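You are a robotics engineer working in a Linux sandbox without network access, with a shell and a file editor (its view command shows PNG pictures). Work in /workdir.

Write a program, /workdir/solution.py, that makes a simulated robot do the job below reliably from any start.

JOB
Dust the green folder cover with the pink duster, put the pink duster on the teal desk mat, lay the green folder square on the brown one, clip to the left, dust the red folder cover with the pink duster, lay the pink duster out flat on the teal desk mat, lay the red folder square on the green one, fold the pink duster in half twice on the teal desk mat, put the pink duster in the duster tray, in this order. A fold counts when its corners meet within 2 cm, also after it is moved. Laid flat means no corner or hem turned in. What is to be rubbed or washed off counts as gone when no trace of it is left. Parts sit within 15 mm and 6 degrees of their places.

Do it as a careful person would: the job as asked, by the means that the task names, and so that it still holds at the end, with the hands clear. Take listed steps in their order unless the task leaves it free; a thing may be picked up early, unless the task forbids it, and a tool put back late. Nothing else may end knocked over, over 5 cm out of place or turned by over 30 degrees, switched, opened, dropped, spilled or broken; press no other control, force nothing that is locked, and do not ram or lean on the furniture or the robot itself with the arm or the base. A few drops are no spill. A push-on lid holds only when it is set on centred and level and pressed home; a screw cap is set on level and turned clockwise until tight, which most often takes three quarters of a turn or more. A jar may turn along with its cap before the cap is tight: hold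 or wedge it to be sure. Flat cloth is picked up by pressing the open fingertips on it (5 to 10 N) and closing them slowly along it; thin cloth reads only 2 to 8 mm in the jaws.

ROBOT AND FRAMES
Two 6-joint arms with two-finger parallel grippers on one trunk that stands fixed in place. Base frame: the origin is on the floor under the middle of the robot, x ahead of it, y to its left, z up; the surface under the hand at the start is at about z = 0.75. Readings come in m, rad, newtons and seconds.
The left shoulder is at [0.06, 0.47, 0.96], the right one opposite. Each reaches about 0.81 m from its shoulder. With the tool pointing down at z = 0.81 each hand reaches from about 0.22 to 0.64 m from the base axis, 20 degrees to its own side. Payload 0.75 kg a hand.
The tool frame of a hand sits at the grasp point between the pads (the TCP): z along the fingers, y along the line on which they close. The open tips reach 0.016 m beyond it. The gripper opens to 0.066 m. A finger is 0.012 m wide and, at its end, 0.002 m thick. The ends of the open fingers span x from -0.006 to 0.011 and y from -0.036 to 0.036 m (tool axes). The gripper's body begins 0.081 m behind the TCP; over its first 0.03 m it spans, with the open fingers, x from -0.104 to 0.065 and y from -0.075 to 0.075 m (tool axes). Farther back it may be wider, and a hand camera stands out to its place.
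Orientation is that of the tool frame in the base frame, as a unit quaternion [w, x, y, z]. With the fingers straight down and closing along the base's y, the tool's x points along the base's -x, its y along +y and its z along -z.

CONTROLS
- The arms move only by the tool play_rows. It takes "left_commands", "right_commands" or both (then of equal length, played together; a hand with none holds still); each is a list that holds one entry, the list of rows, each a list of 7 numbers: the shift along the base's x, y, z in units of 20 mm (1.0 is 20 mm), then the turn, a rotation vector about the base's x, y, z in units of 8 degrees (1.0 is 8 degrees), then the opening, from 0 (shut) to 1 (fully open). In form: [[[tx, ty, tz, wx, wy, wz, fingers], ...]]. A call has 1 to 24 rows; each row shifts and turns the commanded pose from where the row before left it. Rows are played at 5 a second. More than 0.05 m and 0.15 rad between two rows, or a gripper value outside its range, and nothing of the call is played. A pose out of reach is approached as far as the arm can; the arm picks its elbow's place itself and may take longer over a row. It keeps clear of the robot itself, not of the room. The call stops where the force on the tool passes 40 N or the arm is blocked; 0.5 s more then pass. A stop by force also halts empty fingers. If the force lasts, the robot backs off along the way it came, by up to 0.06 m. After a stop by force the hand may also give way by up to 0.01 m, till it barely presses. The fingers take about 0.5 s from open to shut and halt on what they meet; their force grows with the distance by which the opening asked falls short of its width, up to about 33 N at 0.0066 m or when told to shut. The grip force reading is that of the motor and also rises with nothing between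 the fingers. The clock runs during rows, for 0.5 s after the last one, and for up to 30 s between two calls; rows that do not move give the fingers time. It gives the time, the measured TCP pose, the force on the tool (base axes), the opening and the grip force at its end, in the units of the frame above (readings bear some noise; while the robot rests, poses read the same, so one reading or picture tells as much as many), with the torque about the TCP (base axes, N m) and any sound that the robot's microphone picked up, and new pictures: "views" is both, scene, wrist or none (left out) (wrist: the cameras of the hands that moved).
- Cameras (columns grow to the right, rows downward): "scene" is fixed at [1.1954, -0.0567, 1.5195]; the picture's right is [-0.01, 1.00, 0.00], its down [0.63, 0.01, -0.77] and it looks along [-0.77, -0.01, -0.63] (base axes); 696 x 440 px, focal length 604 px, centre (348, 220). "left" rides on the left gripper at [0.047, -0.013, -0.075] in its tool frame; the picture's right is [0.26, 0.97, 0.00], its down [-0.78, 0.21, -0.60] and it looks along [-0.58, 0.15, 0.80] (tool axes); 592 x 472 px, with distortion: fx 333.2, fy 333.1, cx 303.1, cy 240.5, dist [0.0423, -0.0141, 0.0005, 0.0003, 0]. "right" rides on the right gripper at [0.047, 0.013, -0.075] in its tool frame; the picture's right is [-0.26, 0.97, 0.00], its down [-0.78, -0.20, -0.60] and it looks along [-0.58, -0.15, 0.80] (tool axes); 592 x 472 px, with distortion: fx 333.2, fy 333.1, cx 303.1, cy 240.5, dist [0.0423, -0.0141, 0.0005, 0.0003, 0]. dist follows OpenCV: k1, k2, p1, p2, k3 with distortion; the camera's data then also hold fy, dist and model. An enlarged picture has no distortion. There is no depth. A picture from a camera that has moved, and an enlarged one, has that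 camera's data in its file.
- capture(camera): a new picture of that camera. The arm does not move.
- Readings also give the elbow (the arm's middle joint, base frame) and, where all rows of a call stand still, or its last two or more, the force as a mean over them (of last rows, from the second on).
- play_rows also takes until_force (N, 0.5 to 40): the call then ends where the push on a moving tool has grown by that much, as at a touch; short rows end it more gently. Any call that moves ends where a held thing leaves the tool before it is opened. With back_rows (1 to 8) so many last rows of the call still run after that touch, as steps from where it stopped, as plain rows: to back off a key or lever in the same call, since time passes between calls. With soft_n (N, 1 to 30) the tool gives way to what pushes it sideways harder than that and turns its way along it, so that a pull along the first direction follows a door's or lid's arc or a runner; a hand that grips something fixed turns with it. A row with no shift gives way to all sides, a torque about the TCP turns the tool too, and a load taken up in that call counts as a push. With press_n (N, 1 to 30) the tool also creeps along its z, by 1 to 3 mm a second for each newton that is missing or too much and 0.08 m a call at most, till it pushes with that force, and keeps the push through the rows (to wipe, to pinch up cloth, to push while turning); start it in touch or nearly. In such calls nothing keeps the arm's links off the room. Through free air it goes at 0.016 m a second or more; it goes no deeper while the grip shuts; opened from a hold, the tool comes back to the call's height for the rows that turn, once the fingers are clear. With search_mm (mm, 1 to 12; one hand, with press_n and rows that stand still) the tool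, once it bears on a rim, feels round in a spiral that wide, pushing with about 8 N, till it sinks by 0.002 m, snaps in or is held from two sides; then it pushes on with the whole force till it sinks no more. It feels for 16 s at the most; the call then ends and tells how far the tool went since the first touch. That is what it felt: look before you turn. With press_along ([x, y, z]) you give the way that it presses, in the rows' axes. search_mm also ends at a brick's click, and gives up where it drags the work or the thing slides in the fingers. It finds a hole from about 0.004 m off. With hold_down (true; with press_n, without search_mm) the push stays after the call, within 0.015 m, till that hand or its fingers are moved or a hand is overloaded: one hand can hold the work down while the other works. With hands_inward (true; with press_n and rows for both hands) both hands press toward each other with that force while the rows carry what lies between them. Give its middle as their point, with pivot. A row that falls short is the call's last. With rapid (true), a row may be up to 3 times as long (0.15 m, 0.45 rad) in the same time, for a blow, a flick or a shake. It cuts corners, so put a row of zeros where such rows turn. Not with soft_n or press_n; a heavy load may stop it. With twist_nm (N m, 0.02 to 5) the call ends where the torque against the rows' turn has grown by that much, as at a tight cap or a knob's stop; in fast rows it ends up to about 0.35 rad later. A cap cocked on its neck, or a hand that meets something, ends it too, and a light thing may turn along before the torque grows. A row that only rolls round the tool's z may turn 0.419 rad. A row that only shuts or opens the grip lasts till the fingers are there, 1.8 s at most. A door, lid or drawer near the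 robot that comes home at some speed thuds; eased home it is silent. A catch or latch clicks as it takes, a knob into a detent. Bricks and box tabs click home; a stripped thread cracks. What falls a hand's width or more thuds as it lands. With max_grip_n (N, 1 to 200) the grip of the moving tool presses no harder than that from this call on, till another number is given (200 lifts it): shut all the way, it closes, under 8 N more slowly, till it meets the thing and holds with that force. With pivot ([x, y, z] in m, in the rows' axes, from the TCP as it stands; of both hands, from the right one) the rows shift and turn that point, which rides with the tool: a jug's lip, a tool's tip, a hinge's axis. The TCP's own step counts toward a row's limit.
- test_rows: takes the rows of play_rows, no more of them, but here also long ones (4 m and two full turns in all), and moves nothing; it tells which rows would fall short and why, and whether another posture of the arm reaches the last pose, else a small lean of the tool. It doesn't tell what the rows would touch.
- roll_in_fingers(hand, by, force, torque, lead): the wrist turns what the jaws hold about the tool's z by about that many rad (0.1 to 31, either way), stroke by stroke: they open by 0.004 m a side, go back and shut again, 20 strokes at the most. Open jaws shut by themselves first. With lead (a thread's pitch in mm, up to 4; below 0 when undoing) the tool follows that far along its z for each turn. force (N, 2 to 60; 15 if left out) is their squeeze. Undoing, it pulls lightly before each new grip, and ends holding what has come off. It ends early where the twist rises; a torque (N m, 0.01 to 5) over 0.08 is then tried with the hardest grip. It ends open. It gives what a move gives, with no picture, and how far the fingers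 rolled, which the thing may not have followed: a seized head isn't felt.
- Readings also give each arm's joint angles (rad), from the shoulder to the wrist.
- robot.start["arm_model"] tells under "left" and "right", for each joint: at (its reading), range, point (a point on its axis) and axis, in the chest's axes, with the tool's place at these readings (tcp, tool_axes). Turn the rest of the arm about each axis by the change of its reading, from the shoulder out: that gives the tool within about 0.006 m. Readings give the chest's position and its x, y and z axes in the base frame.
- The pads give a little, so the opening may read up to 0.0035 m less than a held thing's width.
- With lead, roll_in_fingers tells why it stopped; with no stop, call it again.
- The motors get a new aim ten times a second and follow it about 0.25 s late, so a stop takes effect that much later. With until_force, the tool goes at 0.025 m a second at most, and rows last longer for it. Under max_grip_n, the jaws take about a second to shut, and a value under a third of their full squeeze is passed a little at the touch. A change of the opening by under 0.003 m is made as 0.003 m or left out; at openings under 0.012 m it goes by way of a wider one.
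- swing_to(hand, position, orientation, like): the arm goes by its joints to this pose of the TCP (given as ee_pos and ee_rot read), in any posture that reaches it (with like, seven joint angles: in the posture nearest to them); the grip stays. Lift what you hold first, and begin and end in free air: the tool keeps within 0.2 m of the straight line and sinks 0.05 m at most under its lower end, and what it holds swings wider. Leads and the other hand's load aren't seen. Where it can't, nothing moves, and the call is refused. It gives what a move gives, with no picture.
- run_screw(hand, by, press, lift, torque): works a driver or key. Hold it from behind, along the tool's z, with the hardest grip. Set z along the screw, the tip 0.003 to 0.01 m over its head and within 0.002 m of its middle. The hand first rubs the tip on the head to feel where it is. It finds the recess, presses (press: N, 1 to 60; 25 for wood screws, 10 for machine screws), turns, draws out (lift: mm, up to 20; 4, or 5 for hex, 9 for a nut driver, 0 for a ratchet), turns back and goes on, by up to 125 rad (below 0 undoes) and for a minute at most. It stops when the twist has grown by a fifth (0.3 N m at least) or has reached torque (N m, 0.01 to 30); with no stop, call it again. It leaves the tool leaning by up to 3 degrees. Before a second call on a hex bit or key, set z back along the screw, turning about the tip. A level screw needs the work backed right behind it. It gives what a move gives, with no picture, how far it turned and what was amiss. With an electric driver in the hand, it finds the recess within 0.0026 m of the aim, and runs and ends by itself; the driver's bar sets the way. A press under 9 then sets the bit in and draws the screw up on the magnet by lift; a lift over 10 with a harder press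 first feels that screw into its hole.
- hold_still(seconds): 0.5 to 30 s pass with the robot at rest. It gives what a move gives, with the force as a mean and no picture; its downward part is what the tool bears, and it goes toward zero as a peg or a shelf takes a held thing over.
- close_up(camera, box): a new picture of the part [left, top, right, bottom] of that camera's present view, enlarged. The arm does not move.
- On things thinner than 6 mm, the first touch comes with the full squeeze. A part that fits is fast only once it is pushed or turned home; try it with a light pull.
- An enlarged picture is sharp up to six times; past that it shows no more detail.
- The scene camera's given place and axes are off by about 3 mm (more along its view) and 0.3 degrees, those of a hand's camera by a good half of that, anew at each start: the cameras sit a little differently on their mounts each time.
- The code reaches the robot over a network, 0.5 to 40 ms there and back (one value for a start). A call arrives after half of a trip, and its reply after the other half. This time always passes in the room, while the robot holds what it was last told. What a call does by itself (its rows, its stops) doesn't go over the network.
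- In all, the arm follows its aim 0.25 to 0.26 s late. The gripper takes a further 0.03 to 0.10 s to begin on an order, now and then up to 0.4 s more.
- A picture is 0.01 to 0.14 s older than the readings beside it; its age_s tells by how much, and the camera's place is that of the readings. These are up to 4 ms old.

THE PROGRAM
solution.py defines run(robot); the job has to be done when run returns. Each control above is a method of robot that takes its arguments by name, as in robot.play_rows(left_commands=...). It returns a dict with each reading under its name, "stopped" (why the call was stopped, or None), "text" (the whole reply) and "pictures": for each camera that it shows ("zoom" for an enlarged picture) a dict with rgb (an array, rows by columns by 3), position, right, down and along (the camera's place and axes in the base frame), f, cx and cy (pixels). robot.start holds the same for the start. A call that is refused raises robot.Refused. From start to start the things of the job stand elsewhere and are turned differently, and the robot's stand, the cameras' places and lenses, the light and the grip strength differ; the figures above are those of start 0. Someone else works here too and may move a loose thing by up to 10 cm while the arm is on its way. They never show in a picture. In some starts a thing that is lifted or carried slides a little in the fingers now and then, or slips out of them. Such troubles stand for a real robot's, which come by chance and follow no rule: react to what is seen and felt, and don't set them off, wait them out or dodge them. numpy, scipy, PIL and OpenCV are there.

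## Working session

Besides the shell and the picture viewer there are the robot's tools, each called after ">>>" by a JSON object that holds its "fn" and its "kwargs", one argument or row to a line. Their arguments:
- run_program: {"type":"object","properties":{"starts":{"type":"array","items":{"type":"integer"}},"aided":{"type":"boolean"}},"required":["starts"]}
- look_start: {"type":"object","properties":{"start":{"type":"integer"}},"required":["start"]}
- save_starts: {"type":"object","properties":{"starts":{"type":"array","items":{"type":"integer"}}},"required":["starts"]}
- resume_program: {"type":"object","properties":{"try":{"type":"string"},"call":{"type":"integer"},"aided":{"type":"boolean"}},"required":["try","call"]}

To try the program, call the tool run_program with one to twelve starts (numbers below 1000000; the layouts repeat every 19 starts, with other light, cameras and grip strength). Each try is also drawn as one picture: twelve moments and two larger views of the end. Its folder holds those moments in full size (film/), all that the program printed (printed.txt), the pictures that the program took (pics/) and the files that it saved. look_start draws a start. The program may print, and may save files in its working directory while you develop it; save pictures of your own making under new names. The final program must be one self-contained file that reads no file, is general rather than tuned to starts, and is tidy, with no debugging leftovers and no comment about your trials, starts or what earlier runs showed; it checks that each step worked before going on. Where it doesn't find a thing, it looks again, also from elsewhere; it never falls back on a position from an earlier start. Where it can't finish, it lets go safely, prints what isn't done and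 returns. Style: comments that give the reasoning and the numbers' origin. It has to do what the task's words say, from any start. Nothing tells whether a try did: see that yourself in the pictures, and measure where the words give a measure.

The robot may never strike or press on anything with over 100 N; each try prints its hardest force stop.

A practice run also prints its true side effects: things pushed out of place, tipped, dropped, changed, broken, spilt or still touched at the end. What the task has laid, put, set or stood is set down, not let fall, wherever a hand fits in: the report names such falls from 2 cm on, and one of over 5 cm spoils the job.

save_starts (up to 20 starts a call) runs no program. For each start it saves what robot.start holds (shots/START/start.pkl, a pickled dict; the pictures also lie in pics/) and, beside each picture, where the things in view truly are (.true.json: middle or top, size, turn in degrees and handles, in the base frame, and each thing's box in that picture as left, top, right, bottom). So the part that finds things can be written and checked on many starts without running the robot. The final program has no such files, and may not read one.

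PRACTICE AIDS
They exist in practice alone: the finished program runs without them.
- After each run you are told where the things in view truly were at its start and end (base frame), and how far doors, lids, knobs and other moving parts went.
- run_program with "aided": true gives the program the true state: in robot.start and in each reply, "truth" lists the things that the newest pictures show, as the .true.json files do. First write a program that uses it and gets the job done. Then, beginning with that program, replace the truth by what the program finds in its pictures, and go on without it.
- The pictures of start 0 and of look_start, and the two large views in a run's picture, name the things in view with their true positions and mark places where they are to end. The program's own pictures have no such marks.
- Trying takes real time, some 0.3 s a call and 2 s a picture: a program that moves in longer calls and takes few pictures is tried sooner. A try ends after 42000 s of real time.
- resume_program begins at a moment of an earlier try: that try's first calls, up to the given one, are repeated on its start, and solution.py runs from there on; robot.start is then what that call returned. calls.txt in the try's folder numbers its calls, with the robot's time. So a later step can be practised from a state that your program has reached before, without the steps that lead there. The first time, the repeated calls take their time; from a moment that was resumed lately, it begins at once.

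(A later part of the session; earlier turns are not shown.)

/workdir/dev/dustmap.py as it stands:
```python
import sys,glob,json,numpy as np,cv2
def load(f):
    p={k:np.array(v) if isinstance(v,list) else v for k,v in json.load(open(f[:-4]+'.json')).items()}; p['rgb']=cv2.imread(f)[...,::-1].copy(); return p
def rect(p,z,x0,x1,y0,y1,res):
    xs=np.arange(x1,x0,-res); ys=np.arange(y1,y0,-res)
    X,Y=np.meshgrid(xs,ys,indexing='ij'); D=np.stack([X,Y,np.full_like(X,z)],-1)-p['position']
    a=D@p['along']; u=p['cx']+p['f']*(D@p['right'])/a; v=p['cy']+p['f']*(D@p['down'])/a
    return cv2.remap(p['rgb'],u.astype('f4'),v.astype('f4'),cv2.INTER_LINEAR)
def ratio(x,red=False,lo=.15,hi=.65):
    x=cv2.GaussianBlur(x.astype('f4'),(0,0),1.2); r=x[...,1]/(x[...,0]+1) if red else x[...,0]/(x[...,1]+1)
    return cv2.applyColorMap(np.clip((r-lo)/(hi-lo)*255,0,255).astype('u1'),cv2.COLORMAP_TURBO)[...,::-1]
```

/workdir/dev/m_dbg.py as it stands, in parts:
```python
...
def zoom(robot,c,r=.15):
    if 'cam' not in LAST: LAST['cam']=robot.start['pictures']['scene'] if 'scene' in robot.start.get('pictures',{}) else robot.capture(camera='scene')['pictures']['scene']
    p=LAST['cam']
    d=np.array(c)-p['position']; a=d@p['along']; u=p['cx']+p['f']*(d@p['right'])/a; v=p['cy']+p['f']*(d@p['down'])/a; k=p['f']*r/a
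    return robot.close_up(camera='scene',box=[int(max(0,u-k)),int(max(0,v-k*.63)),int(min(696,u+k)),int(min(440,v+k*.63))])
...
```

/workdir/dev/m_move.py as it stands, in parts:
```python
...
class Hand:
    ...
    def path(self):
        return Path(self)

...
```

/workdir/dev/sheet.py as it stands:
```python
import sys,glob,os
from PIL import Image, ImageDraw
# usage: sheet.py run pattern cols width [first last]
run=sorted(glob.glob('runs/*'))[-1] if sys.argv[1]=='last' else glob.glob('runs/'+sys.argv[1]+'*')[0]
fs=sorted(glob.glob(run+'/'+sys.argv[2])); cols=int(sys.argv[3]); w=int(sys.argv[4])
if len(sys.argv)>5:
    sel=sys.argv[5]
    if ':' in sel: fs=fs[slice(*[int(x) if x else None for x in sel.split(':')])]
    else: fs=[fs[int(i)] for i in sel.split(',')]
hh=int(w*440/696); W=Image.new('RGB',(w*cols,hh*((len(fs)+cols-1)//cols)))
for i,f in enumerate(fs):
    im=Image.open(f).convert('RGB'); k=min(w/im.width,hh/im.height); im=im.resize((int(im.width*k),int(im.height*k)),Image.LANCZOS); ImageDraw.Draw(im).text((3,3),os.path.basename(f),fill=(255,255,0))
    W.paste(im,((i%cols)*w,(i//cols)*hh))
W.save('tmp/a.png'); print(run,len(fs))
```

>>> {"fn": "run_program", "kwargs": {
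  "starts": [0,2,7,15,8,16,3],
  "aided": true
}}

```text
start 0: the program ran to its end; ended at 42 s after 29 calls; force stops 0; side effects: none; picture: runs/006_start0/film.png
truly, at the start (base frame, m): pink duster middle [0.499, -0.087, 0.759], its own corners [[0.365, 0.058, 0.758], [0.364, -0.234, 0.757], [0.633, -0.233, 0.757], [0.633, 0.045, 0.757]], 99% lying open; green folder cover middle [0.439, 0.236, 0.812], turned to -0.0 degrees (shut 0.0, open 182.0); teal desk mat top [0.499, -0.087, 0.754], turned -90.0 degrees; green folder middle [0.444, 0.249, 0.806], turned -92.0 degrees; red folder cover middle [0.44, 0.264, 0.798], turned to -0.0 degrees (shut 0.0, open 182.0); red folder middle [0.446, 0.277, 0.792], turned -93.0 degrees; teal desk mat middle [0.499, -0.087, 0.752], turned -90.0 degrees
truly, at the end (base frame, m): pink duster middle [0.493, -0.083, 0.758], its own corners [[0.368, 0.06, 0.758], [0.363, -0.212, 0.759], [0.622, -0.231, 0.765], [0.604, 0.055, 0.757]], 95% lying open; green folder cover middle [0.439, 0.236, 0.812], turned to -0.0 degrees (shut 0.0, open 182.0); teal desk mat top [0.499, -0.087, 0.754], turned -90.0 degrees; green folder middle [0.444, 0.249, 0.806], turned -92.0 degrees; red folder cover middle [0.44, 0.264, 0.798], turned to -0.0 degrees (shut 0.0, open 182.0); red folder middle [0.446, 0.277, 0.792], turned -93.0 degrees; brown folder cover middle [0.475, -0.439, 0.777], turned to -0.0 degrees (shut 0.0, open 182.0); brown folder middle [0.48, -0.425, 0.771], turned -89.0 degrees; grey folder cover middle [0.475, -0.439, 0.763], turned to -0.0 degrees (shut 0.0, open 182.0); grey folder middle [0.48, -0.425, 0.757], turned -90.0 degrees
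truly, parts that move: green folder cover turns from 0 (shut) to 182 (open) degrees: -0 at the start, -0 to -0 on the way, -0 at the end; red folder cover turns from 0 (shut) to 182 (open) degrees: -0 at the start, -0 to -0 on the way, -0 at the end; brown folder cover turns from 0 (shut) to 182 (open) degrees: -0 at the start, -0 to -0 on the way, -0 at the end; grey folder cover turns from 0 (shut) to 182 (open) degrees: -0 at the start, -0 to -0 on the way, -0 at the end; stationery drawer slides from 0 (shut) to 270 (open) mm: 0 at the start, 0 to 0 on the way, 0 at the end
.7 g=33 
expA:247 rt=237 t=17.8 r tip=[540 115 895] e=[-4 -4 -8] lean=55 F=[-11 -11   2] w=4.0 g=33 
expA:251 rt=287 t=20.3 l tip=[298 308 816] e=[ 4 -1  3] lean=1 F=[ 6 -3  5] w=3.7 g=33 
expA:251 rt=287 t=20.3 r tip=[243 116 890] e=[ -1  -3 -13] lean=39 F=[ 2 12 -3] w=4.0 g=33 
    green folder [0.444, 0.249, 0.806] -92.0 0 None
expA:251 rt=308 t=21.6 l tip=[293 173 817] e=[-1  4  4] lean=1 F=[-4  6  8] w=3.7 g=33 
expA:251 rt=308 t=21.6 r tip=[240 -21 901] e=[-4  0 -2] lean=40 F=[ 2 11 -3] w=4.0 g=33 
    green folder [0.444, 0.249, 0.806] -92.0 0 None
expA:251 rt=355 t=24.1 l tip=[584 159 817] e=[-10 -10   4] lean=8 F=[-13   6   8] w=3.7 g=33 
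expA:251 rt=355 t=24.1 r tip=[536 -25 898] e=[-8 -4 -5] lean=40 F=[-11  -9   0] w=4.0 g=33 
    green folder [0.444, 0.249, 0.806] -92.0 0 None
expA:251 rt=385 t=25.5 l tip=[592 288 816] e=[ -2 -21   3] lean=2 F=[ 6 -7  8] w=3.7 g=33 
expA:251 rt=385 t=25.5 r tip=[539 114 894] e=[-5 -5 -9] lean=54 F=[-14 -15   0] w=4.0 g=33 
    green folder [0.444, 0.249, 0.806] -92.0 0 None
expA:251 rt=411 t=26.7 l tip=[596 248 816] e=[2 9 3] lean=1 F=[-12   8   8] w=3.7 g=33 
expA:251 rt=411 t=26.7 r tip=[538  49 882] e=[ -6   0 -21] lean=39 F=[10 11 -3] w=4.0 g=33 
    green folder [0.445, 0.249, 0.806] -92.0 0 None
expA:251 rt=451 t=29.1 l tip=[299 237 817] e=[ 5 -2  4] lean=1 F=[ 6 -4  5] w=3.7 g=33 
expA:251 rt=451 t=29.1 r tip=[242  46 897] e=[-2 -3 -6] lean=40 F=[ 4 10 -3] w=4.0 g=33 
    green folder [0.444, 0.249, 0.806] -92.0 0 None
expA:256 rt=509 t=33.0 l tip=[ 621   20 1012] e=[ -9  -8 -15] lean=50 F=[-15   9  -3] w=3.7 g=33 
expA:256 rt=509 t=33.0 r tip=[ 621 -196 1024] e=[-8  8 -3] lean=27 F=[-17  -8  -7] w=3.7 g=33 
 cloth [[614, 21, 983], [605, -195, 1001], [678, -227, 815], [645, 49, 801]] 0.22 1.037
expA:261 rt=556 t=36.6 l tip=[390  24 759] e=[ 0 -4 -3] lean=1 F=[ 10 -14   0] w=3.5 g=33 
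expA:261 rt=556 t=36.6 r tip=[ 383 -198  763] e=[-6  6  1] lean=1 F=[ 8 10 -5] w=4.0 g=33 
 cloth [[374, 38, 756], [371, -207, 757], [622, -230, 765], [604, 55, 757]] 0.93 0.775
expA:262 rt=600 t=39.6 l tip=[383  33 821] e=[ -7   5 -21] lean=2 F=[ 0 -1 -4] w=49.9 g=0 
expA:262 rt=600 t=39.6 r tip=[ 378 -209  836] e=[-11  -5  -6] lean=2 F=[-2 -1 -5] w=49.5 g=0 
park:226 rt=611 t=42.2 l tip=[ 301  398 1020] e=[ 1 -2  0] lean=0 F=[ 5 -1  3] w=49.9 g=0 
park:226 rt=611 t=42.2 r tip=[ 295 -400 1021] e=[-5  0  1] lean=1 F=[ 0  0 -4] w=49.5 g=0 
 cloth [[368, 60, 758], [363, -212, 759], [622, -231, 765], [604, 55, 757]] 0.95 0.778

start 2: the program ran to its end; ended at 30 s after 22 calls; force stops 0; side effects: none; picture: runs/006_start2/film.png
truly, at the start (base frame, m): pink duster middle [0.48, -0.085, 0.759], its own corners [[0.346, 0.06, 0.758], [0.345, -0.232, 0.757], [0.614, -0.231, 0.757], [0.614, 0.047, 0.757]], 98% lying open; green folder cover middle [0.458, 0.258, 0.812], turned to -0.0 degrees (shut 0.0, open 182.0); teal desk mat top [0.48, -0.085, 0.754], turned -90.0 degrees; green folder middle [0.463, 0.272, 0.806], turned -89.0 degrees; red folder cover middle [0.458, 0.286, 0.798], turned to -0.0 degrees (shut 0.0, open 182.0); red folder middle [0.463, 0.3, 0.792], turned -90.0 degrees; teal desk mat middle [0.48, -0.085, 0.752], turned -90.0 degrees; stationery drawer middle [0.414, 0.0, 0.637], slid to 0.0 (shut 0.0, open 0.27); duster tray middle [0.463, 0.284, 0.767], turned -90.0 degrees
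truly, at the end (base frame, m): pink duster middle [0.529, -0.022, 0.771], its own corners [[0.584, 0.059, 0.768], [0.492, -0.135, 0.777], [0.611, 0.061, 0.786], [0.607, 0.061, 0.759]], 30% lying open; green folder cover middle [0.458, 0.258, 0.812], turned to -0.0 degrees (shut 0.0, open 182.0); teal desk mat top [0.48, -0.085, 0.754], turned -90.0 degrees; green folder middle [0.463, 0.272, 0.806], turned -89.0 degrees; red folder cover middle [0.458, 0.286, 0.798], turned to -0.0 degrees (shut 0.0, open 182.0); red folder middle [0.463, 0.3, 0.792], turned -90.0 degrees; duster tray middle [0.463, 0.284, 0.767], turned -90.0 degrees; brown folder middle [0.48, -0.425, 0.771], turned -89.0 degrees; brown folder cover middle [0.475, -0.439, 0.777], turned to -0.0 degrees (shut 0.0, open 182.0); grey folder middle [0.48, -0.425, 0.757], turned -90.0 degrees; teal desk mat middle [0.48, -0.085, 0.752], turned -90.0 degrees
truly, parts that move: green folder cover turns from 0 (shut) to 182 (open) degrees: -0 at the start, -0 to -0 on the way, -0 at the end; red folder cover turns from 0 (shut) to 182 (open) degrees: -0 at the start, -0 to -0 on the way, -0 at the end; stationery drawer slides from 0 (shut) to 270 (open) mm: 0 at the start, 0 to 0 on the way, 0 at the end; brown folder cover turns from 0 (shut) to 182 (open) degrees: -0 at the start, -0 to -0 on the way, -0 at the end
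T0 7343.946058273315
park:226 rt=11 t=2.4 l tip=[ 299  398 1021] e=[-1 -2  1] lean=0 F=[ 6 -4  3] w=66.1 g=0 
park:226 rt=11 t=2.4 r tip=[ 302 -399 1030] e=[ 2  1 10] lean=1 F=[5 2 3] w=66.1 g=0 
pinch2:230 rt=34 t=7.0 l tip=[366  42 756] e=[0 2 7] lean=1 F=[ 0  3 11] w=34.7 g=0 
pinch2:230 rt=34 t=7.0 r tip=[ 364 -214  760] e=[-1 -2 11] lean=1 F=[2 1 2] w=35.0 g=0 
pinch2:232 rt=54 t=8.0 l tip=[369  41 756] e=[3 1 7] lean=1 F=[ 2 -1  9] w=3.9 g=28 
pinch2:232 rt=54 t=8.0 r tip=[ 363 -215  759] e=[-2 -3 10] lean=2 F=[-1 -1  3] w=0.0 g=22 
expB:269 rt=78 t=9.8 l tip=[475  39 864] e=[-5  3 -7] lean=6 F=[-14  12  -2] w=3.4 g=27 
expB:269 rt=78 t=9.8 r tip=[ 472 -214  873] e=[-7 -2  2] lean=3 F=[-10  -6  -1] w=0.0 g=22 
 cloth [[475, 54, 861], [357, -180, 757], [614, -231, 757], [605, 65, 757]] 0.75 0.875
expB:272 rt=97 t=11.8 l tip=[584  30 766] e=[-10  -3   1] lean=27 F=[-15  10   9] w=3.1 g=28 
expB:272 rt=97 t=11.8 r tip=[ 587 -211  766] e=[-7  0  1] lean=2 F=[-19  -8   1] w=0.0 g=22 
 cloth [[585, 44, 760], [375, -151, 757], [614, -231, 757], [605, 65, 760]] 0.64 0.78
expB:274 rt=113 t=12.8 l tip=[594  32 770] e=[ 0 -1  5] lean=28 F=[ 0 -1  7] w=35.0 g=0 
expB:274 rt=113 t=12.8 r tip=[ 588 -212  766] e=[-6 -1  1] lean=2 F=[-19  -9   2] w=35.0 g=0 
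 cloth [[581, 46, 759], [375, -150, 757], [614, -231, 757], [605, 65, 760]] 0.64 0.78
expB:275 rt=137 t=15.9 l tip=[ 300  296 1001] e=[ 0 -4  1] lean=29 F=[ 4 -4  2] w=35.3 g=0 
expB:275 rt=137 t=15.9 r tip=[ 303 -401 1008] e=[ 3 -1  8] lean=2 F=[6 3 3] w=35.0 g=0 
 cloth [[579, 57, 777], [375, -150, 757], [614, -231, 757], [605, 65, 758]] 0.64 0.78
expB:279 rt=153 t=20.5 r tip=[ 561 -220  757] e=[-1 -4 10] lean=1 F=[3 0 6] w=49.8 g=0 
expB:279 rt=172 t=22.0 r tip=[ 557 -210  757] e=[-5  6 10] lean=1 F=[-6 -2  6] w=4.2 g=28 
 cloth [[580, 53, 778], [375, -150, 757], [596, -234, 757], [607, 61, 759]] 0.62 0.78
expB:281 rt=201 t=24.0 r tip=[559 -89 882] e=[-3 -4 -3] lean=15 F=[-16 -12  -1] w=4.2 g=28 
 cloth [[578, 55, 773], [434, -180, 772], [594, -115, 891], [607, 61, 759]] 0.38 0.896
expB:282 rt=232 t=26.1 r tip=[566  32 775] e=[  4 -13   3] lean=37 F=[-13 -14   7] w=3.9 g=28 
 cloth [[587, 56, 779], [493, -128, 795], [595, 6, 788], [607, 61, 760]] 0.28 0.808
expB:283 rt=261 t=29.7 r tip=[ 299 -298 1011] e=[-1  2 11] lean=39 F=[2 3 2] w=50.1 g=0 
 cloth [[584, 59, 768], [492, -135, 777], [611, 61, 786], [607, 61, 759]] 0.3 0.808

start 7: the program ran to its end; ended at 31 s after 22 calls; force stops 0; side effects: none; picture: runs/006_start7/film.png
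truly, at the start (base frame, m): pink duster middle [0.48, -0.085, 0.759], its own corners [[0.346, 0.06, 0.758], [0.345, -0.232, 0.757], [0.614, -0.231, 0.757], [0.614, 0.047, 0.757]], 98% lying open; green folder cover middle [0.454, 0.238, 0.812], turned to -0.0 degrees (shut 0.0, open 182.0); teal desk mat top [0.48, -0.085, 0.754], turned -90.0 degrees; green folder middle [0.458, 0.252, 0.806], turned -89.0 degrees; red folder cover middle [0.454, 0.266, 0.798], turned to -0.0 degrees (shut 0.0, open 182.0); red folder middle [0.458, 0.28, 0.792], turned -90.0 degrees; teal desk mat middle [0.48, -0.085, 0.752], turned -90.0 degrees; duster tray middle [0.458, 0.264, 0.767], turned -90.0 degrees; brown folder middle [0.48, -0.425, 0.771], turned -89.0 degrees; grey folder middle [0.48, -0.425, 0.757], turned -90.0 degrees
truly, at the end (base frame, m): pink duster middle [0.541, -0.009, 0.769], its own corners [[0.414, -0.032, 0.757], [0.551, 0.057, 0.767], [0.616, 0.057, 0.782], [0.61, 0.068, 0.759]], 32% lying open; green folder cover middle [0.454, 0.238, 0.812], turned to -0.0 degrees (shut 0.0, open 182.0); teal desk mat top [0.48, -0.085, 0.754], turned -90.0 degrees; green folder middle [0.458, 0.252, 0.806], turned -89.0 degrees; red folder cover middle [0.454, 0.266, 0.798], turned to -0.0 degrees (shut 0.0, open 182.0); red folder middle [0.458, 0.28, 0.792], turned -90.0 degrees; duster tray middle [0.458, 0.264, 0.767], turned -90.0 degrees; brown folder middle [0.48, -0.425, 0.771], turned -89.0 degrees; brown folder cover middle [0.475, -0.439, 0.777], turned to -0.0 degrees (shut 0.0, open 182.0); grey folder middle [0.48, -0.425, 0.757], turned -90.0 degrees; grey folder cover middle [0.475, -0.439, 0.763], turned to -0.0 degrees (shut 0.0,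 open 182.0); teal desk mat middle [0.48, -0.085, 0.752], turned -90.0 degrees
truly, parts that move: green folder cover turns from 0 (shut) to 182 (open) degrees: -0 at the start, -0 to -0 on the way, -0 at the end; red folder cover turns from 0 (shut) to 182 (open) degrees: -0 at the start, -0 to -0 on the way, -0 at the end; brown folder cover turns from 0 (shut) to 182 (open) degrees: -0 at the start, -0 to -0 on the way, -0 at the end; grey folder cover turns from 0 (shut) to 182 (open) degrees: -0 at the start, -0 to -0 on the way, -0 at the end
 -4  3] w=66.1 g=0 
park:226 rt=7 t=2.2 r tip=[ 301 -399 1029] e=[1 1 9] lean=1 F=[6 2 2] w=66.1 g=0 
pinch2:230 rt=24 t=5.8 l tip=[359  39 757] e=[-2  1  8] lean=1 F=[-1  2 12] w=35.0 g=0 
pinch2:230 rt=24 t=5.8 r tip=[ 361 -213  760] e=[ 1 -3 11] lean=1 F=[2 0 3] w=35.0 g=0 
pinch2:232 rt=119 t=11.4 l tip=[360  40 756] e=[-1  2  7] lean=1 F=[-5  8 12] w=2.1 g=5 
pinch2:232 rt=119 t=11.4 r tip=[ 361 -212  760] e=[ 1 -2 11] lean=1 F=[-1 -2  4] w=3.5 g=33 
expB:269 rt=141 t=13.2 l tip=[419  41 806] e=[0 0 0] lean=3 F=[ 2 -3  0] w=0.3 g=0 stopped in row 4 (left hand): the held thing left the tool; the commanded pose is now the 
expB:269 rt=141 t=13.2 r tip=[ 418 -214  819] e=[0 0 0] lean=1 F=[2 2 0] w=3.5 g=33 stopped in row 4 (left hand): the held thing left the tool; the commanded pose is now the 
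 cloth [[345, 31, 758], [402, -219, 816], [610, -233, 757], [610, 53, 757]] 0.89 0.827
expB:272 rt=161 t=15.3 l tip=[595  32 762] e=[-4  1 -3] lean=29 F=[-15  12   2] w=0.3 g=0 
expB:272 rt=161 t=15.3 r tip=[ 591 -201  765] e=[-8  8  0] lean=2 F=[-18  -8   6] w=3.5 g=33 
 cloth [[403, -22, 757], [575, -206, 762], [615, -231, 757], [610, 55, 757]] 0.57 0.786
expB:274 rt=178 t=16.3 l tip=[596  29 764] e=[-3 -2 -1] lean=29 F=[-11   8   4] w=35.3 g=0 
expB:274 rt=178 t=16.3 r tip=[ 596 -204  765] e=[-3  5  0] lean=3 F=[-9 -3  4] w=34.7 g=0 
 cloth [[404, -22, 757], [584, -215, 779], [615, -232, 759], [608, 64, 758]] 0.57 0.785
expB:275 rt=202 t=19.3 l tip=[ 304  295 1007] e=[ 4 -5  7] lean=32 F=[ 3 -4  3] w=35.3 g=0 
expB:275 rt=202 t=19.3 r tip=[ 306 -397 1003] e=[6 3 3] lean=5 F=[5 3 2] w=34.7 g=0 
 cloth [[404, -22, 757], [586, -220, 781], [615, -231, 758], [608, 64, 758]] 0.57 0.785
expB:279 rt=220 t=22.5 r tip=[ 565 -216  759] e=[ 3  0 12] lean=1 F=[-3 -2 13] w=49.0 g=0 
expB:279 rt=235 t=23.6 r tip=[ 563 -201  759] e=[ 0 15 12] lean=2 F=[-1  1 10] w=5.6 g=33 
 cloth [[405, -22, 757], [579, -208, 789], [599, -229, 763], [608, 64, 758]] 0.55 0.789
expB:281 rt=261 t=25.6 r tip=[564 -87 877] e=[ 1 -1 -7] lean=15 F=[-16 -12  -2] w=5.6 g=33 
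 cloth [[406, -25, 757], [577, -34, 890], [600, -116, 887], [608, 63, 758]] 0.37 0.902
expB:282 rt=289 t=27.5 r tip=[572  33 778] e=[ 10 -11   6] lean=37 F=[-11 -14  10] w=5.6 g=33 
 cloth [[414, -32, 757], [549, 47, 774], [607, 1, 791], [610, 68, 759]] 0.31 0.8
expB:283 rt=313 t=31.1 r tip=[ 302 -297 1005] e=[2 3 5] lean=38 F=[3 4 2] w=49.7 g=0 
 cloth [[414, -32, 757], [551, 57, 767], [616, 57, 782], [610, 68, 759]] 0.32 0.796

start 15: the program ran to its end; ended at 29 s after 22 calls; force stops 0; side effects: none; picture: runs/006_start15/film.png
truly, at the start (base frame, m): pink duster middle [0.48, -0.135, 0.759], its own corners [[0.346, 0.01, 0.758], [0.345, -0.282, 0.757], [0.614, -0.281, 0.757], [0.614, -0.003, 0.757]], 98% lying open; green folder cover middle [0.435, 0.212, 0.812], turned to -0.0 degrees (shut 0.0, open 182.0); teal desk mat top [0.48, -0.135, 0.754], turned -90.0 degrees; green folder middle [0.439, 0.226, 0.806], turned -88.0 degrees; red folder cover middle [0.434, 0.24, 0.798], turned to -0.0 degrees (shut 0.0, open 182.0); red folder middle [0.438, 0.254, 0.792], turned -89.0 degrees; teal desk mat middle [0.48, -0.135, 0.752], turned -90.0 degrees; duster tray middle [0.439, 0.238, 0.767], turned -89.0 degrees
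truly, at the end (base frame, m): pink duster middle [0.539, -0.072, 0.773], its own corners [[0.59, 0.004, 0.768], [0.526, -0.16, 0.757], [0.613, 0.008, 0.775], [0.607, 0.016, 0.759]], 28% lying open; green folder cover middle [0.435, 0.212, 0.812], turned to -0.0 degrees (shut 0.0, open 182.0); teal desk mat top [0.48, -0.135, 0.754], turned -90.0 degrees; green folder middle [0.439, 0.226, 0.806], turned -88.0 degrees; red folder cover middle [0.434, 0.24, 0.798], turned to -0.0 degrees (shut 0.0, open 182.0); red folder middle [0.438, 0.254, 0.792], turned -89.0 degrees; duster tray middle [0.439, 0.238, 0.767], turned -89.0 degrees; brown folder middle [0.48, -0.475, 0.771], turned -89.0 degrees; brown folder cover middle [0.475, -0.489, 0.777], turned to -0.0 degrees (shut 0.0, open 182.0); grey folder middle [0.48, -0.475, 0.757], turned -90.0 degrees; grey folder cover middle [0.475, -0.489, 0.763], turned to -0.0 degrees (shut 0.0, open 182.0); teal desk mat middle [0.48, -0.135, 0.752], turned -90.0 degrees
truly, parts that move: green folder cover turns from 0 (shut) to 182 (open) degrees: -0 at the start, -0 to -0 on the way, -0 at the end; red folder cover turns from 0 (shut) to 182 (open) degrees: -0 at the start, -0 to -0 on the way, -0 at the end; brown folder cover turns from 0 (shut) to 182 (open) degrees: -0 at the start, -0 to -0 on the way, -0 at the end; grey folder cover turns from 0 (shut) to 182 (open) degrees: -0 at the start, -0 to -0 on the way, -0 at the end
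T0 7278.163644790649
park:226 rt=10 t=2.4 l tip=[ 300  400 1022] e=[0 0 2] lean=0 F=[ 5 -2  4] w=65.9 g=0 
park:226 rt=10 t=2.4 r tip=[ 302 -398 1029] e=[2 2 9] lean=1 F=[6 2 2] w=65.9 g=0 
pinch2:230 rt=26 t=6.2 l tip=[366  -6 756] e=[0 4 7] lean=1 F=[-5  9 11] w=35.0 g=0 
pinch2:230 rt=26 t=6.2 r tip=[ 365 -263  760] e=[ 0 -1 11] lean=1 F=[1 0 3] w=34.6 g=0 
pinch2:232 rt=53 t=7.7 l tip=[365  -9 756] e=[-1  1  7] lean=1 F=[-4  6  9] w=3.5 g=33 
pinch2:232 rt=53 t=7.7 r tip=[ 364 -262  760] e=[-1  0 11] lean=2 F=[1 0 3] w=0.0 g=26 
expB:269 rt=96 t=9.9 l tip=[476 -11 852] e=[ -4   3 -19] lean=16 F=[ 12 -13  -1] w=3.4 g=33 
expB:269 rt=96 t=9.9 r tip=[ 473 -261  876] e=[-6  1  5] lean=2 F=[-10  -5   0] w=0.0 g=26 
 cloth [[459, 8, 852], [359, -224, 757], [614, -281, 757], [606, 16, 758]] 0.75 0.859
expB:272 rt=132 t=11.9 l tip=[583 -23 770] e=[-11  -6   5] lean=39 F=[-15  10  10] w=3.4 g=33 
expB:272 rt=132 t=11.9 r tip=[ 586 -261  767] e=[-8  0  2] lean=2 F=[-15  -5   1] w=0.0 g=26 
 cloth [[566, -6, 762], [377, -197, 757], [614, -281, 757], [606, 16, 760]] 0.63 0.783
expB:274 rt=144 t=12.8 l tip=[589 -19 766] e=[-5 -2  1] lean=39 F=[-5  4  7] w=35.4 g=1 
expB:274 rt=144 t=12.8 r tip=[ 587 -262  767] e=[-7 -1  2] lean=2 F=[-14  -5   2] w=35.0 g=0 
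 cloth [[570, -8, 777], [377, -197, 757], [614, -281, 757], [606, 16, 759]] 0.63 0.782
expB:275 rt=160 t=16.0 l tip=[ 301  297 1003] e=[ 1 -3  3] lean=39 F=[ 2 -4  3] w=35.4 g=0 
expB:275 rt=160 t=16.0 r tip=[ 301 -398 1008] e=[1 2 8] lean=2 F=[6 2 3] w=35.0 g=0 
 cloth [[590, -3, 779], [377, -197, 757], [614, -281, 757], [606, 16, 759]] 0.64 0.782
expB:279 rt=178 t=19.3 r tip=[ 561 -267  756] e=[-1 -1  9] lean=1 F=[2 0 4] w=49.9 g=0 
expB:279 rt=197 t=20.4 r tip=[ 558 -254  756] e=[-4 12  9] lean=2 F=[1 2 6] w=3.7 g=33 
 cloth [[590, -3, 779], [378, -198, 757], [600, -280, 757], [607, 16, 759]] 0.61 0.783
expB:281 rt=225 t=22.4 r tip=[ 558 -137  884] e=[-4 -2 -1] lean=8 F=[-16  -9   0] w=3.5 g=33 
 cloth [[591, -3, 779], [467, -222, 757], [593, -168, 893], [607, 16, 759]] 0.36 0.899
expB:282 rt=247 t=24.3 r tip=[562 -15 771] e=[  0 -11  -1] lean=26 F=[-14 -13   4] w=3.5 g=33 
 cloth [[591, 10, 774], [526, -161, 757], [595, -49, 793], [607, 16, 759]] 0.27 0.82
expB:283 rt=296 t=28.7 r tip=[ 301 -299 1007] e=[1 1 7] lean=29 F=[3 4 2] w=50.4 g=0 
 cloth [[590, 4, 768], [526, -160, 757], [613, 8, 775], [607, 16, 759]] 0.28 0.821

start 8: the program ran to its end; ended at 33 s after 28 calls; force stops 0; side effects: none; picture: runs/006_start8/film.png
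truly, at the start (base frame, m): pink duster middle [0.497, -0.086, 0.759], its own corners [[0.362, 0.058, 0.758], [0.363, -0.234, 0.757], [0.633, -0.23, 0.757], [0.63, 0.048, 0.757]], 98% lying open; green folder cover middle [0.435, 0.213, 0.812], turned to -0.0 degrees (shut 0.0, open 182.0); teal desk mat top [0.497, -0.086, 0.754], turned -90.0 degrees; green folder middle [0.439, 0.227, 0.806], turned -86.0 degrees; red folder cover middle [0.434, 0.241, 0.798], turned to -0.0 degrees (shut 0.0, open 182.0); red folder middle [0.438, 0.255, 0.792], turned -87.0 degrees; teal desk mat middle [0.497, -0.086, 0.752], turned -90.0 degrees; duster tray middle [0.438, 0.239, 0.767], turned -87.0 degrees; brown folder middle [0.48, -0.425, 0.771], turned -89.0 degrees; grey folder middle [0.48, -0.425, 0.757], turned -90.0 degrees
truly, at the end (base frame, m): pink duster middle [0.497, -0.086, 0.759], its own corners [[0.362, 0.058, 0.758], [0.363, -0.234, 0.757], [0.633, -0.23, 0.757], [0.63, 0.048, 0.757]], 98% lying open; green folder cover middle [0.485, -0.472, 0.791], turned to -0.0 degrees (shut 0.0, open 182.0); teal desk mat top [0.497, -0.086, 0.754], turned -90.0 degrees; green folder middle [0.49, -0.459, 0.785], turned -92.0 degrees; red folder cover middle [0.435, 0.203, 0.798], turned to -0.0 degrees (shut 0.0, open 182.0); red folder middle [0.439, 0.217, 0.792], turned -87.0 degrees; brown folder cover middle [0.475, -0.439, 0.777], turned to -0.0 degrees (shut 0.0, open 182.0); brown folder middle [0.48, -0.425, 0.771], turned -89.0 degrees; grey folder middle [0.48, -0.425, 0.757], turned -90.0 degrees; duster tray middle [0.439, 0.239, 0.767], turned -87.0 degrees
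truly, parts that move: green folder cover turns from 0 (shut) to 182 (open) degrees: -0 at the start, -0 to -0 on the way, -0 at the end; red folder cover turns from 0 (shut) to 182 (open) degrees: -0 at the start, -0 to -0 on the way, -0 at the end; brown folder cover turns from 0 (shut) to 182 (open) degrees: -0 at the start, -0 to -0 on the way, -0 at the end; grey folder cover turns from 0 (shut) to 182 (open) degrees: -0 at the start, -0 to -0 on the way, -0 at the end
r tray [0.439, 0.239, 0.767] -87.0 0 None
expC:312 rt=122 t=20.3 r tip=[454 113 924] e=[ -5  -2 -38] lean=56 F=[  1   3 -10] w=13.5 g=33 
    green folder cover [0.437, 0.189, 0.881] None None -0.0
    green folder [0.442, 0.197, 0.869] -90.0 33 None
    red folder [0.439, 0.217, 0.792] -87.0 0 None
    duster tray [0.439, 0.239, 0.767] -87.0 0 None
expC:313 rt=134 t=21.6 r tip=[454 113 924] e=[ -5  -3 -37] lean=56 F=[ 1  2 -9] w=13.5 g=33 
expC:315 rt=157 t=26.4 r tip=[ 497 -502  949] e=[-3  0 -1] lean=59 F=[-9  5 -3] w=13.8 g=33 
    green folder cover [0.482, -0.425, 0.908] None None -0.0
    green folder [0.486, -0.417, 0.895] -91.0 33 None
    red folder [0.439, 0.217, 0.792] -87.0 0 None
    brown folder [0.48, -0.425, 0.771] -89.0 0 None
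    grey folder [0.48, -0.425, 0.757] -90.0 0 None
    duster tray [0.439, 0.239, 0.767] -87.0 0 None
expC:316 rt=165 t=28.2 r tip=[ 500 -503  900] e=[ 0 -2  5] lean=59 F=[ 2 -2  3] w=13.5 g=33 
    green folder cover [0.485, -0.426, 0.859] None None -0.0
    green folder [0.489, -0.418, 0.847] -91.0 33 None
    red folder [0.439, 0.217, 0.792] -87.0 0 None
    brown folder [0.48, -0.425, 0.771] -89.0 0 None
    grey folder [0.48, -0.425, 0.757] -90.0 0 None
    duster tray [0.439, 0.239, 0.767] -87.0 0 None
expC:317 rt=187 t=30.7 r tip=[ 496 -521  804] e=[-4  6  4] lean=59 F=[-8  6  2] w=40.3 g=1 
    green folder cover [0.482, -0.439, 0.799] None None -0.0
    green folder [0.487, -0.426, 0.792] -91.0 4 None
    red folder [0.439, 0.217, 0.792] -87.0 0 None
    brown folder [0.48, -0.425, 0.771] -89.0 0 None
    grey folder [0.48, -0.425, 0.757] -90.0 0 None
    duster tray [0.439, 0.239, 0.767] -87.0 0 None
expC:318 rt=200 t=32.5 r tip=[ 498 -567  805] e=[-2  4  5] lean=59 F=[-10   7   3] w=60.3 g=0 
    green folder cover [0.485, -0.472, 0.791] None None -0.0
    green folder [0.49, -0.459, 0.785] -92.0 0 None
    red folder [0.439, 0.217, 0.792] -87.0 0 None
    brown folder [0.48, -0.425, 0.771] -89.0 0 None
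    grey folder [0.48, -0.425, 0.757] -90.0 0 None
    duster tray [0.439, 0.239, 0.767] -87.0 0 None
expC:319 rt=205 t=33.4 r tip=[ 498 -608  871] e=[-2  3 -9] lean=60 F=[-1  0 -5] w=60.3 g=0 
    green folder cover [0.485, -0.472, 0.791] None None -0.0
    green folder [0.49, -0.459, 0.785] -92.0 0 None
    red folder [0.439, 0.217, 0.792] -87.0 0 None
    brown folder [0.48, -0.425, 0.771] -89.0 0 None
    grey folder [0.48, -0.425, 0.757] -90.0 0 None
    duster tray [0.439, 0.239, 0.767] -87.0 0 None

start 16: the program ran to its end; ended at 18 s after 11 calls; force stops 0; side effects: none; picture: runs/006_start16/film.png
truly, at the start (base frame, m): pink duster middle [0.479, -0.088, 0.759], its own corners [[0.344, 0.056, 0.758], [0.346, -0.236, 0.757], [0.615, -0.231, 0.757], [0.612, 0.047, 0.757]], 100% lying open; green folder cover middle [0.419, 0.259, 0.812], turned to -0.0 degrees (shut 0.0, open 182.0); teal desk mat top [0.479, -0.087, 0.754], turned -89.0 degrees; green folder middle [0.424, 0.273, 0.806], turned -89.0 degrees; red folder cover middle [0.419, 0.287, 0.798], turned to -0.0 degrees (shut 0.0, open 182.0); red folder middle [0.424, 0.301, 0.792], turned -90.0 degrees; duster tray middle [0.424, 0.285, 0.767], turned -90.0 degrees; teal desk mat middle [0.479, -0.087, 0.752], turned -89.0 degrees; index card middle [0.66, 0.32, 0.751], turned -87.0 degrees
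truly, at the end (base frame, m): pink duster middle [0.465, -0.112, 0.774], its own corners [[0.42, -0.031, 0.757], [0.44, -0.1, 0.759], [0.489, -0.141, 0.758], [0.47, 0.001, 0.757]], 38% lying open; green folder cover middle [0.419, 0.259, 0.812], turned to -0.0 degrees (shut 0.0, open 182.0); teal desk mat top [0.479, -0.087, 0.754], turned -89.0 degrees; green folder middle [0.424, 0.273, 0.806], turned -89.0 degrees; red folder cover middle [0.419, 0.287, 0.798], turned to -0.0 degrees (shut 0.0, open 182.0); red folder middle [0.424, 0.301, 0.792], turned -90.0 degrees; duster tray middle [0.424, 0.285, 0.767], turned -90.0 degrees; brown folder cover middle [0.425, -0.439, 0.777], turned to -0.0 degrees (shut 0.0, open 182.0); brown folder middle [0.43, -0.425, 0.771], turned -89.0 degrees; grey folder cover middle [0.425, -0.439, 0.763], turned to -0.0 degrees (shut 0.0, open 182.0); grey folder middle [0.43, -0.425, 0.757], turned -90.0 degrees
truly, parts that move: green folder cover turns from 0 (shut) to 182 (open) degrees: -0 at the start, -0 to -0 on the way, -0 at the end; red folder cover turns from 0 (shut) to 182 (open) degrees: -0 at the start, -0 to -0 on the way, -0 at the end; brown folder cover turns from 0 (shut) to 182 (open) degrees: -0 at the start, -0 to -0 on the way, -0 at the end; grey folder cover turns from 0 (shut) to 182 (open) degrees: -0 at the start, -0 to -0 on the way, -0 at the end
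T0 7278.162586688995
park:226 rt=10 t=2.6 l tip=[ 301  401 1023] e=[1 1 3] lean=0 F=[ 5 -1  2] w=65.9 g=0 
park:226 rt=10 t=2.6 r tip=[ 300 -398 1028] e=[0 2 8] lean=1 F=[6 3 3] w=65.9 g=0 
expD:288 rt=22 t=6.4 l tip=[480  24 759] e=[ 2  3 10] lean=12 F=[-3  3 11] w=49.3 g=0 
expD:288 rt=45 t=7.9 l tip=[479  18 758] e=[ 1 -4  9] lean=13 F=[-2  2  9] w=7.0 g=26 
expD:289 rt=81 t=10.1 l tip=[ 430  -29 1065] e=[  2  -1 -22] lean=32 F=[-2  3 -5] w=5.4 g=21 
 cloth [[365, -6, 969], [402, -51, 796], [450, -16, 814], [398, 8, 990]] 0.16 1.09
expD:290 rt=98 t=11.3 l tip=[ 428 -144 1013] e=[  0   4 -14] lean=50 F=[-8 16 -3] w=5.4 g=20 
 cloth [[379, -130, 905], [409, -155, 757], [478, -203, 770], [405, -99, 935]] 0.17 1.037
expD:291 rt=135 t=14.1 l tip=[476 -19 833] e=[0 0 0] lean=51 F=[0 0 3] w=5.4 g=21 left hand out of reach, approached as far as the arm can: row 9 (row 9: the arm can't take that pose from this
 cloth [[424, -30, 757], [440, -97, 771], [489, -140, 758], [469, 1, 757]] 0.33 0.853
expD:292 rt=151 t=17.8 l tip=[ 303  299 1006] e=[ 3 -1  6] lean=51 F=[ 3 -3  3] w=50.2 g=0 
 cloth [[420, -31, 757], [440, -100, 759], [489, -141, 758], [470, 1, 757]] 0.38 0.804

start 3: the program ran to its end; ended at 33 s after 39 calls; force stops 0; side effects: none; picture: runs/006_start3/film.png
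truly, at the start (base frame, m): pink duster middle [0.441, -0.138, 0.759], its own corners [[0.302, 0.002, 0.758], [0.312, -0.29, 0.757], [0.581, -0.279, 0.757], [0.57, -0.001, 0.757]], 98% lying open; green folder cover middle [0.432, 0.202, 0.812], turned to -0.0 degrees (shut 0.0, open 182.0); teal desk mat top [0.441, -0.138, 0.754], turned -88.0 degrees; green folder middle [0.436, 0.216, 0.806], turned -85.0 degrees; red folder cover middle [0.43, 0.23, 0.798], turned to -0.0 degrees (shut 0.0, open 182.0); red folder middle [0.434, 0.244, 0.792], turned -86.0 degrees; teal desk mat middle [0.441, -0.138, 0.752], turned -88.0 degrees; index card middle [0.66, 0.27, 0.751], turned -87.0 degrees
truly, at the end (base frame, m): pink duster middle [0.441, -0.138, 0.759], its own corners [[0.302, 0.002, 0.758], [0.312, -0.29, 0.757], [0.581, -0.279, 0.757], [0.57, -0.001, 0.757]], 98% lying open; green folder cover middle [0.435, 0.201, 0.812], turned to -0.0 degrees (shut 0.0, open 182.0); teal desk mat top [0.441, -0.138, 0.754], turned -88.0 degrees; green folder middle [0.438, 0.215, 0.806], turned -85.0 degrees; red folder cover middle [0.432, 0.229, 0.798], turned to -0.0 degrees (shut 0.0, open 182.0); red folder middle [0.436, 0.243, 0.792], turned -86.0 degrees; brown folder middle [0.43, -0.475, 0.771], turned -89.0 degrees; index card middle [0.66, 0.27, 0.751], turned -87.0 degrees; grey folder middle [0.43, -0.475, 0.757], turned -90.0 degrees; brown folder cover middle [0.425, -0.489, 0.777], turned to -0.0 degrees (shut 0.0, open 182.0); teal desk mat middle [0.441, -0.138, 0.752], turned -88.0 degrees; grey folder cover middle [0.425, -0.489, 0.763], turned to -0.0 degrees (shut 0.0, open 182.0); rubber stamp middle [0.76, 0.28, 0.789], turned -85.0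 degrees
truly, parts that move: green folder cover turns from 0 (shut) to 182 (open) degrees: -0 at the start, -0 to -0 on the way, -0 at the end; red folder cover turns from 0 (shut) to 182 (open) degrees: -0 at the start, -0 to -0 on the way, -0 at the end; brown folder cover turns from 0 (shut) to 182 (open) degrees: -0 at the start, -0 to -0 on the way, -0 at the end; grey folder cover turns from 0 (shut) to 182 (open) degrees: -0 at the start, -0 to -0 on the way, -0 at the end
6] lean=1 F=[1 0 7] w=0.0 g=26 
expE:325 rt=30 t=8.5 l tip=[301 217 813] e=[1 1 9] lean=1 F=[-2  2 17] w=0.0 g=26 
expE:325 rt=34 t=9.3 l tip=[302 217 813] e=[ 2  1 12] lean=1 F=[-2  3 23] w=0.0 g=26 
expE:326 rt=39 t=10.2 l tip=[296 222 854] e=[-4  6 -7] lean=1 F=[ 0  1 -4] w=0.0 g=26 
expE:324 rt=48 t=12.2 l tip=[420 217 822] e=[0 1 3] lean=1 F=[1 0 2] w=0.0 g=26 
expE:325 rt=52 t=12.9 l tip=[421 217 819] e=[1 1 3] lean=1 F=[0 0 3] w=0.0 g=26 
expE:325 rt=56 t=13.7 l tip=[421 217 816] e=[1 1 3] lean=1 F=[ 1 -1  3] w=0.0 g=26 
expE:325 rt=60 t=14.4 l tip=[421 217 813] e=[1 1 3] lean=1 F=[1 0 5] w=0.0 g=26 
expE:325 rt=65 t=15.2 l tip=[421 217 813] e=[1 1 6] lean=1 F=[-1  1 10] w=0.0 g=26 
expE:325 rt=71 t=15.9 l tip=[421 217 813] e=[1 1 9] lean=1 F=[-3  3 14] w=0.0 g=26 
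expE:325 rt=77 t=16.6 l tip=[421 217 813] e=[ 1  1 12] lean=1 F=[-3  2 20] w=0.0 g=26 
expE:326 rt=83 t=17.6 l tip=[416 220 849] e=[ -4   4 -12] lean=1 F=[ 0  0 -5] w=0.0 g=25 
expE:324 rt=95 t=19.8 l tip=[558 217 819] e=[-2  1  0] lean=0 F=[ 2 -1  3] w=0.0 g=26 
expE:325 rt=98 t=20.5 l tip=[558 217 816] e=[-2  1  0] lean=0 F=[ 2 -1  3] w=0.0 g=26 
expE:325 rt=102 t=21.2 l tip=[558 217 814] e=[-2  1  1] lean=0 F=[-4  3  6] w=0.0 g=26 
expE:325 rt=108 t=22.0 l tip=[558 217 813] e=[-2  1  3] lean=0 F=[ 4 -2 10] w=0.0 g=26 
expE:325 rt=113 t=22.8 l tip=[558 217 813] e=[-2  1  6] lean=0 F=[ 2 -1 13] w=0.0 g=25 
expE:325 rt=120 t=23.5 l tip=[559 216 813] e=[-1  0  9] lean=1 F=[ 2 -1 15] w=0.0 g=26 
expE:325 rt=126 t=24.2 l tip=[559 216 813] e=[-1  0 12] lean=1 F=[-1  0 17] w=0.0 g=26 
expE:326 rt=131 t=25.2 l tip=[556 217 840] e=[ -4   1 -21] lean=2 F=[-1  2 -5] w=0.0 g=26 
expE:327 rt=135 t=26.3 l tip=[437 215 907] e=[ 1 -1 -6] lean=1 F=[10 -4  0] w=0.0 g=26 
(0, -0.25, 0) 0 every row is in reach
(0, -0.25, 0) 40 every row is in reach
(0, -0.2, 0) 0 every row is in reach
(0, -0.2, 0) 40 every row is in reach
(0, -0.16, 0) 0 every row is in reach
(0, -0.16, 0) 40 every row is in reach
(0, -0.12, 0) 0 every row is in reach
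(0, -0.12, 0) 40 every row is in reach
(0, -0.08, 0) 0 every row is in reach
(0, -0.08, 0) 40 every row is in reach
expE:334 rt=140 t=27.6 l tip=[435 216 847] e=[-1  0  4] lean=1 F=[ 2 -1  3] w=0.0 g=26 
expE:334 rt=144 t=29.0 r tip=[ 392 -303  955] e=[-8 -3  5] lean=1 F=[-7 -4 -3] w=66.0 g=0 
expE:335 rt=154 t=32.6 l tip=[436 216 816] e=[  0   0 -27] lean=1 F=[ 2 -1  3] w=0.0 g=26 
expE:335 rt=154 t=32.6 r tip=[ 399 -299  936] e=[ -1   1 -14] lean=1 F=[ 0 -1  2] w=66.0 g=0
```

```bash
cd /workdir; for r in runs/006*; do echo $r $(head -1 $r/printed.txt) $(grep -o 'rt=[0-9]*' $r/printed.txt | tail -1); done
```

```text
runs/006_start0 T0 7278.166266679764 rt=611
runs/006_start15 T0 7278.163644790649 rt=296
runs/006_start16 T0 7278.162586688995 rt=151
runs/006_start2 T0 7343.946058273315 rt=261
runs/006_start3 T0 7278.1641755104065 rt=154
runs/006_start7 T0 7278.162304401398 rt=313
runs/006_start8 T0 7278.165048599243 rt=205
```

```bash
cd /workdir; python3 dev/sheet.py 006_start0 'pics/*.png' 3 464 3,4,5,6,7,8,9,10,12,13,14,15; python3 - <<'EOF'
import sys; sys.path.insert(0,'/workdir/dev')
from dustmap import *
f=sorted(glob.glob(f'/workdir/runs/006_start0/pics/*zoom.png'))[-1]; c=(.444,.249)
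R=rect(load(f),.813,c[0]-.2,c[0]+.2,c[1]-.14,c[1]+.13,.001)
cv2.imwrite('/workdir/tmp/b.png',np.hstack([R,ratio(R)])[...,::-1])
EOF
```

```text
runs/006_start0 12
```

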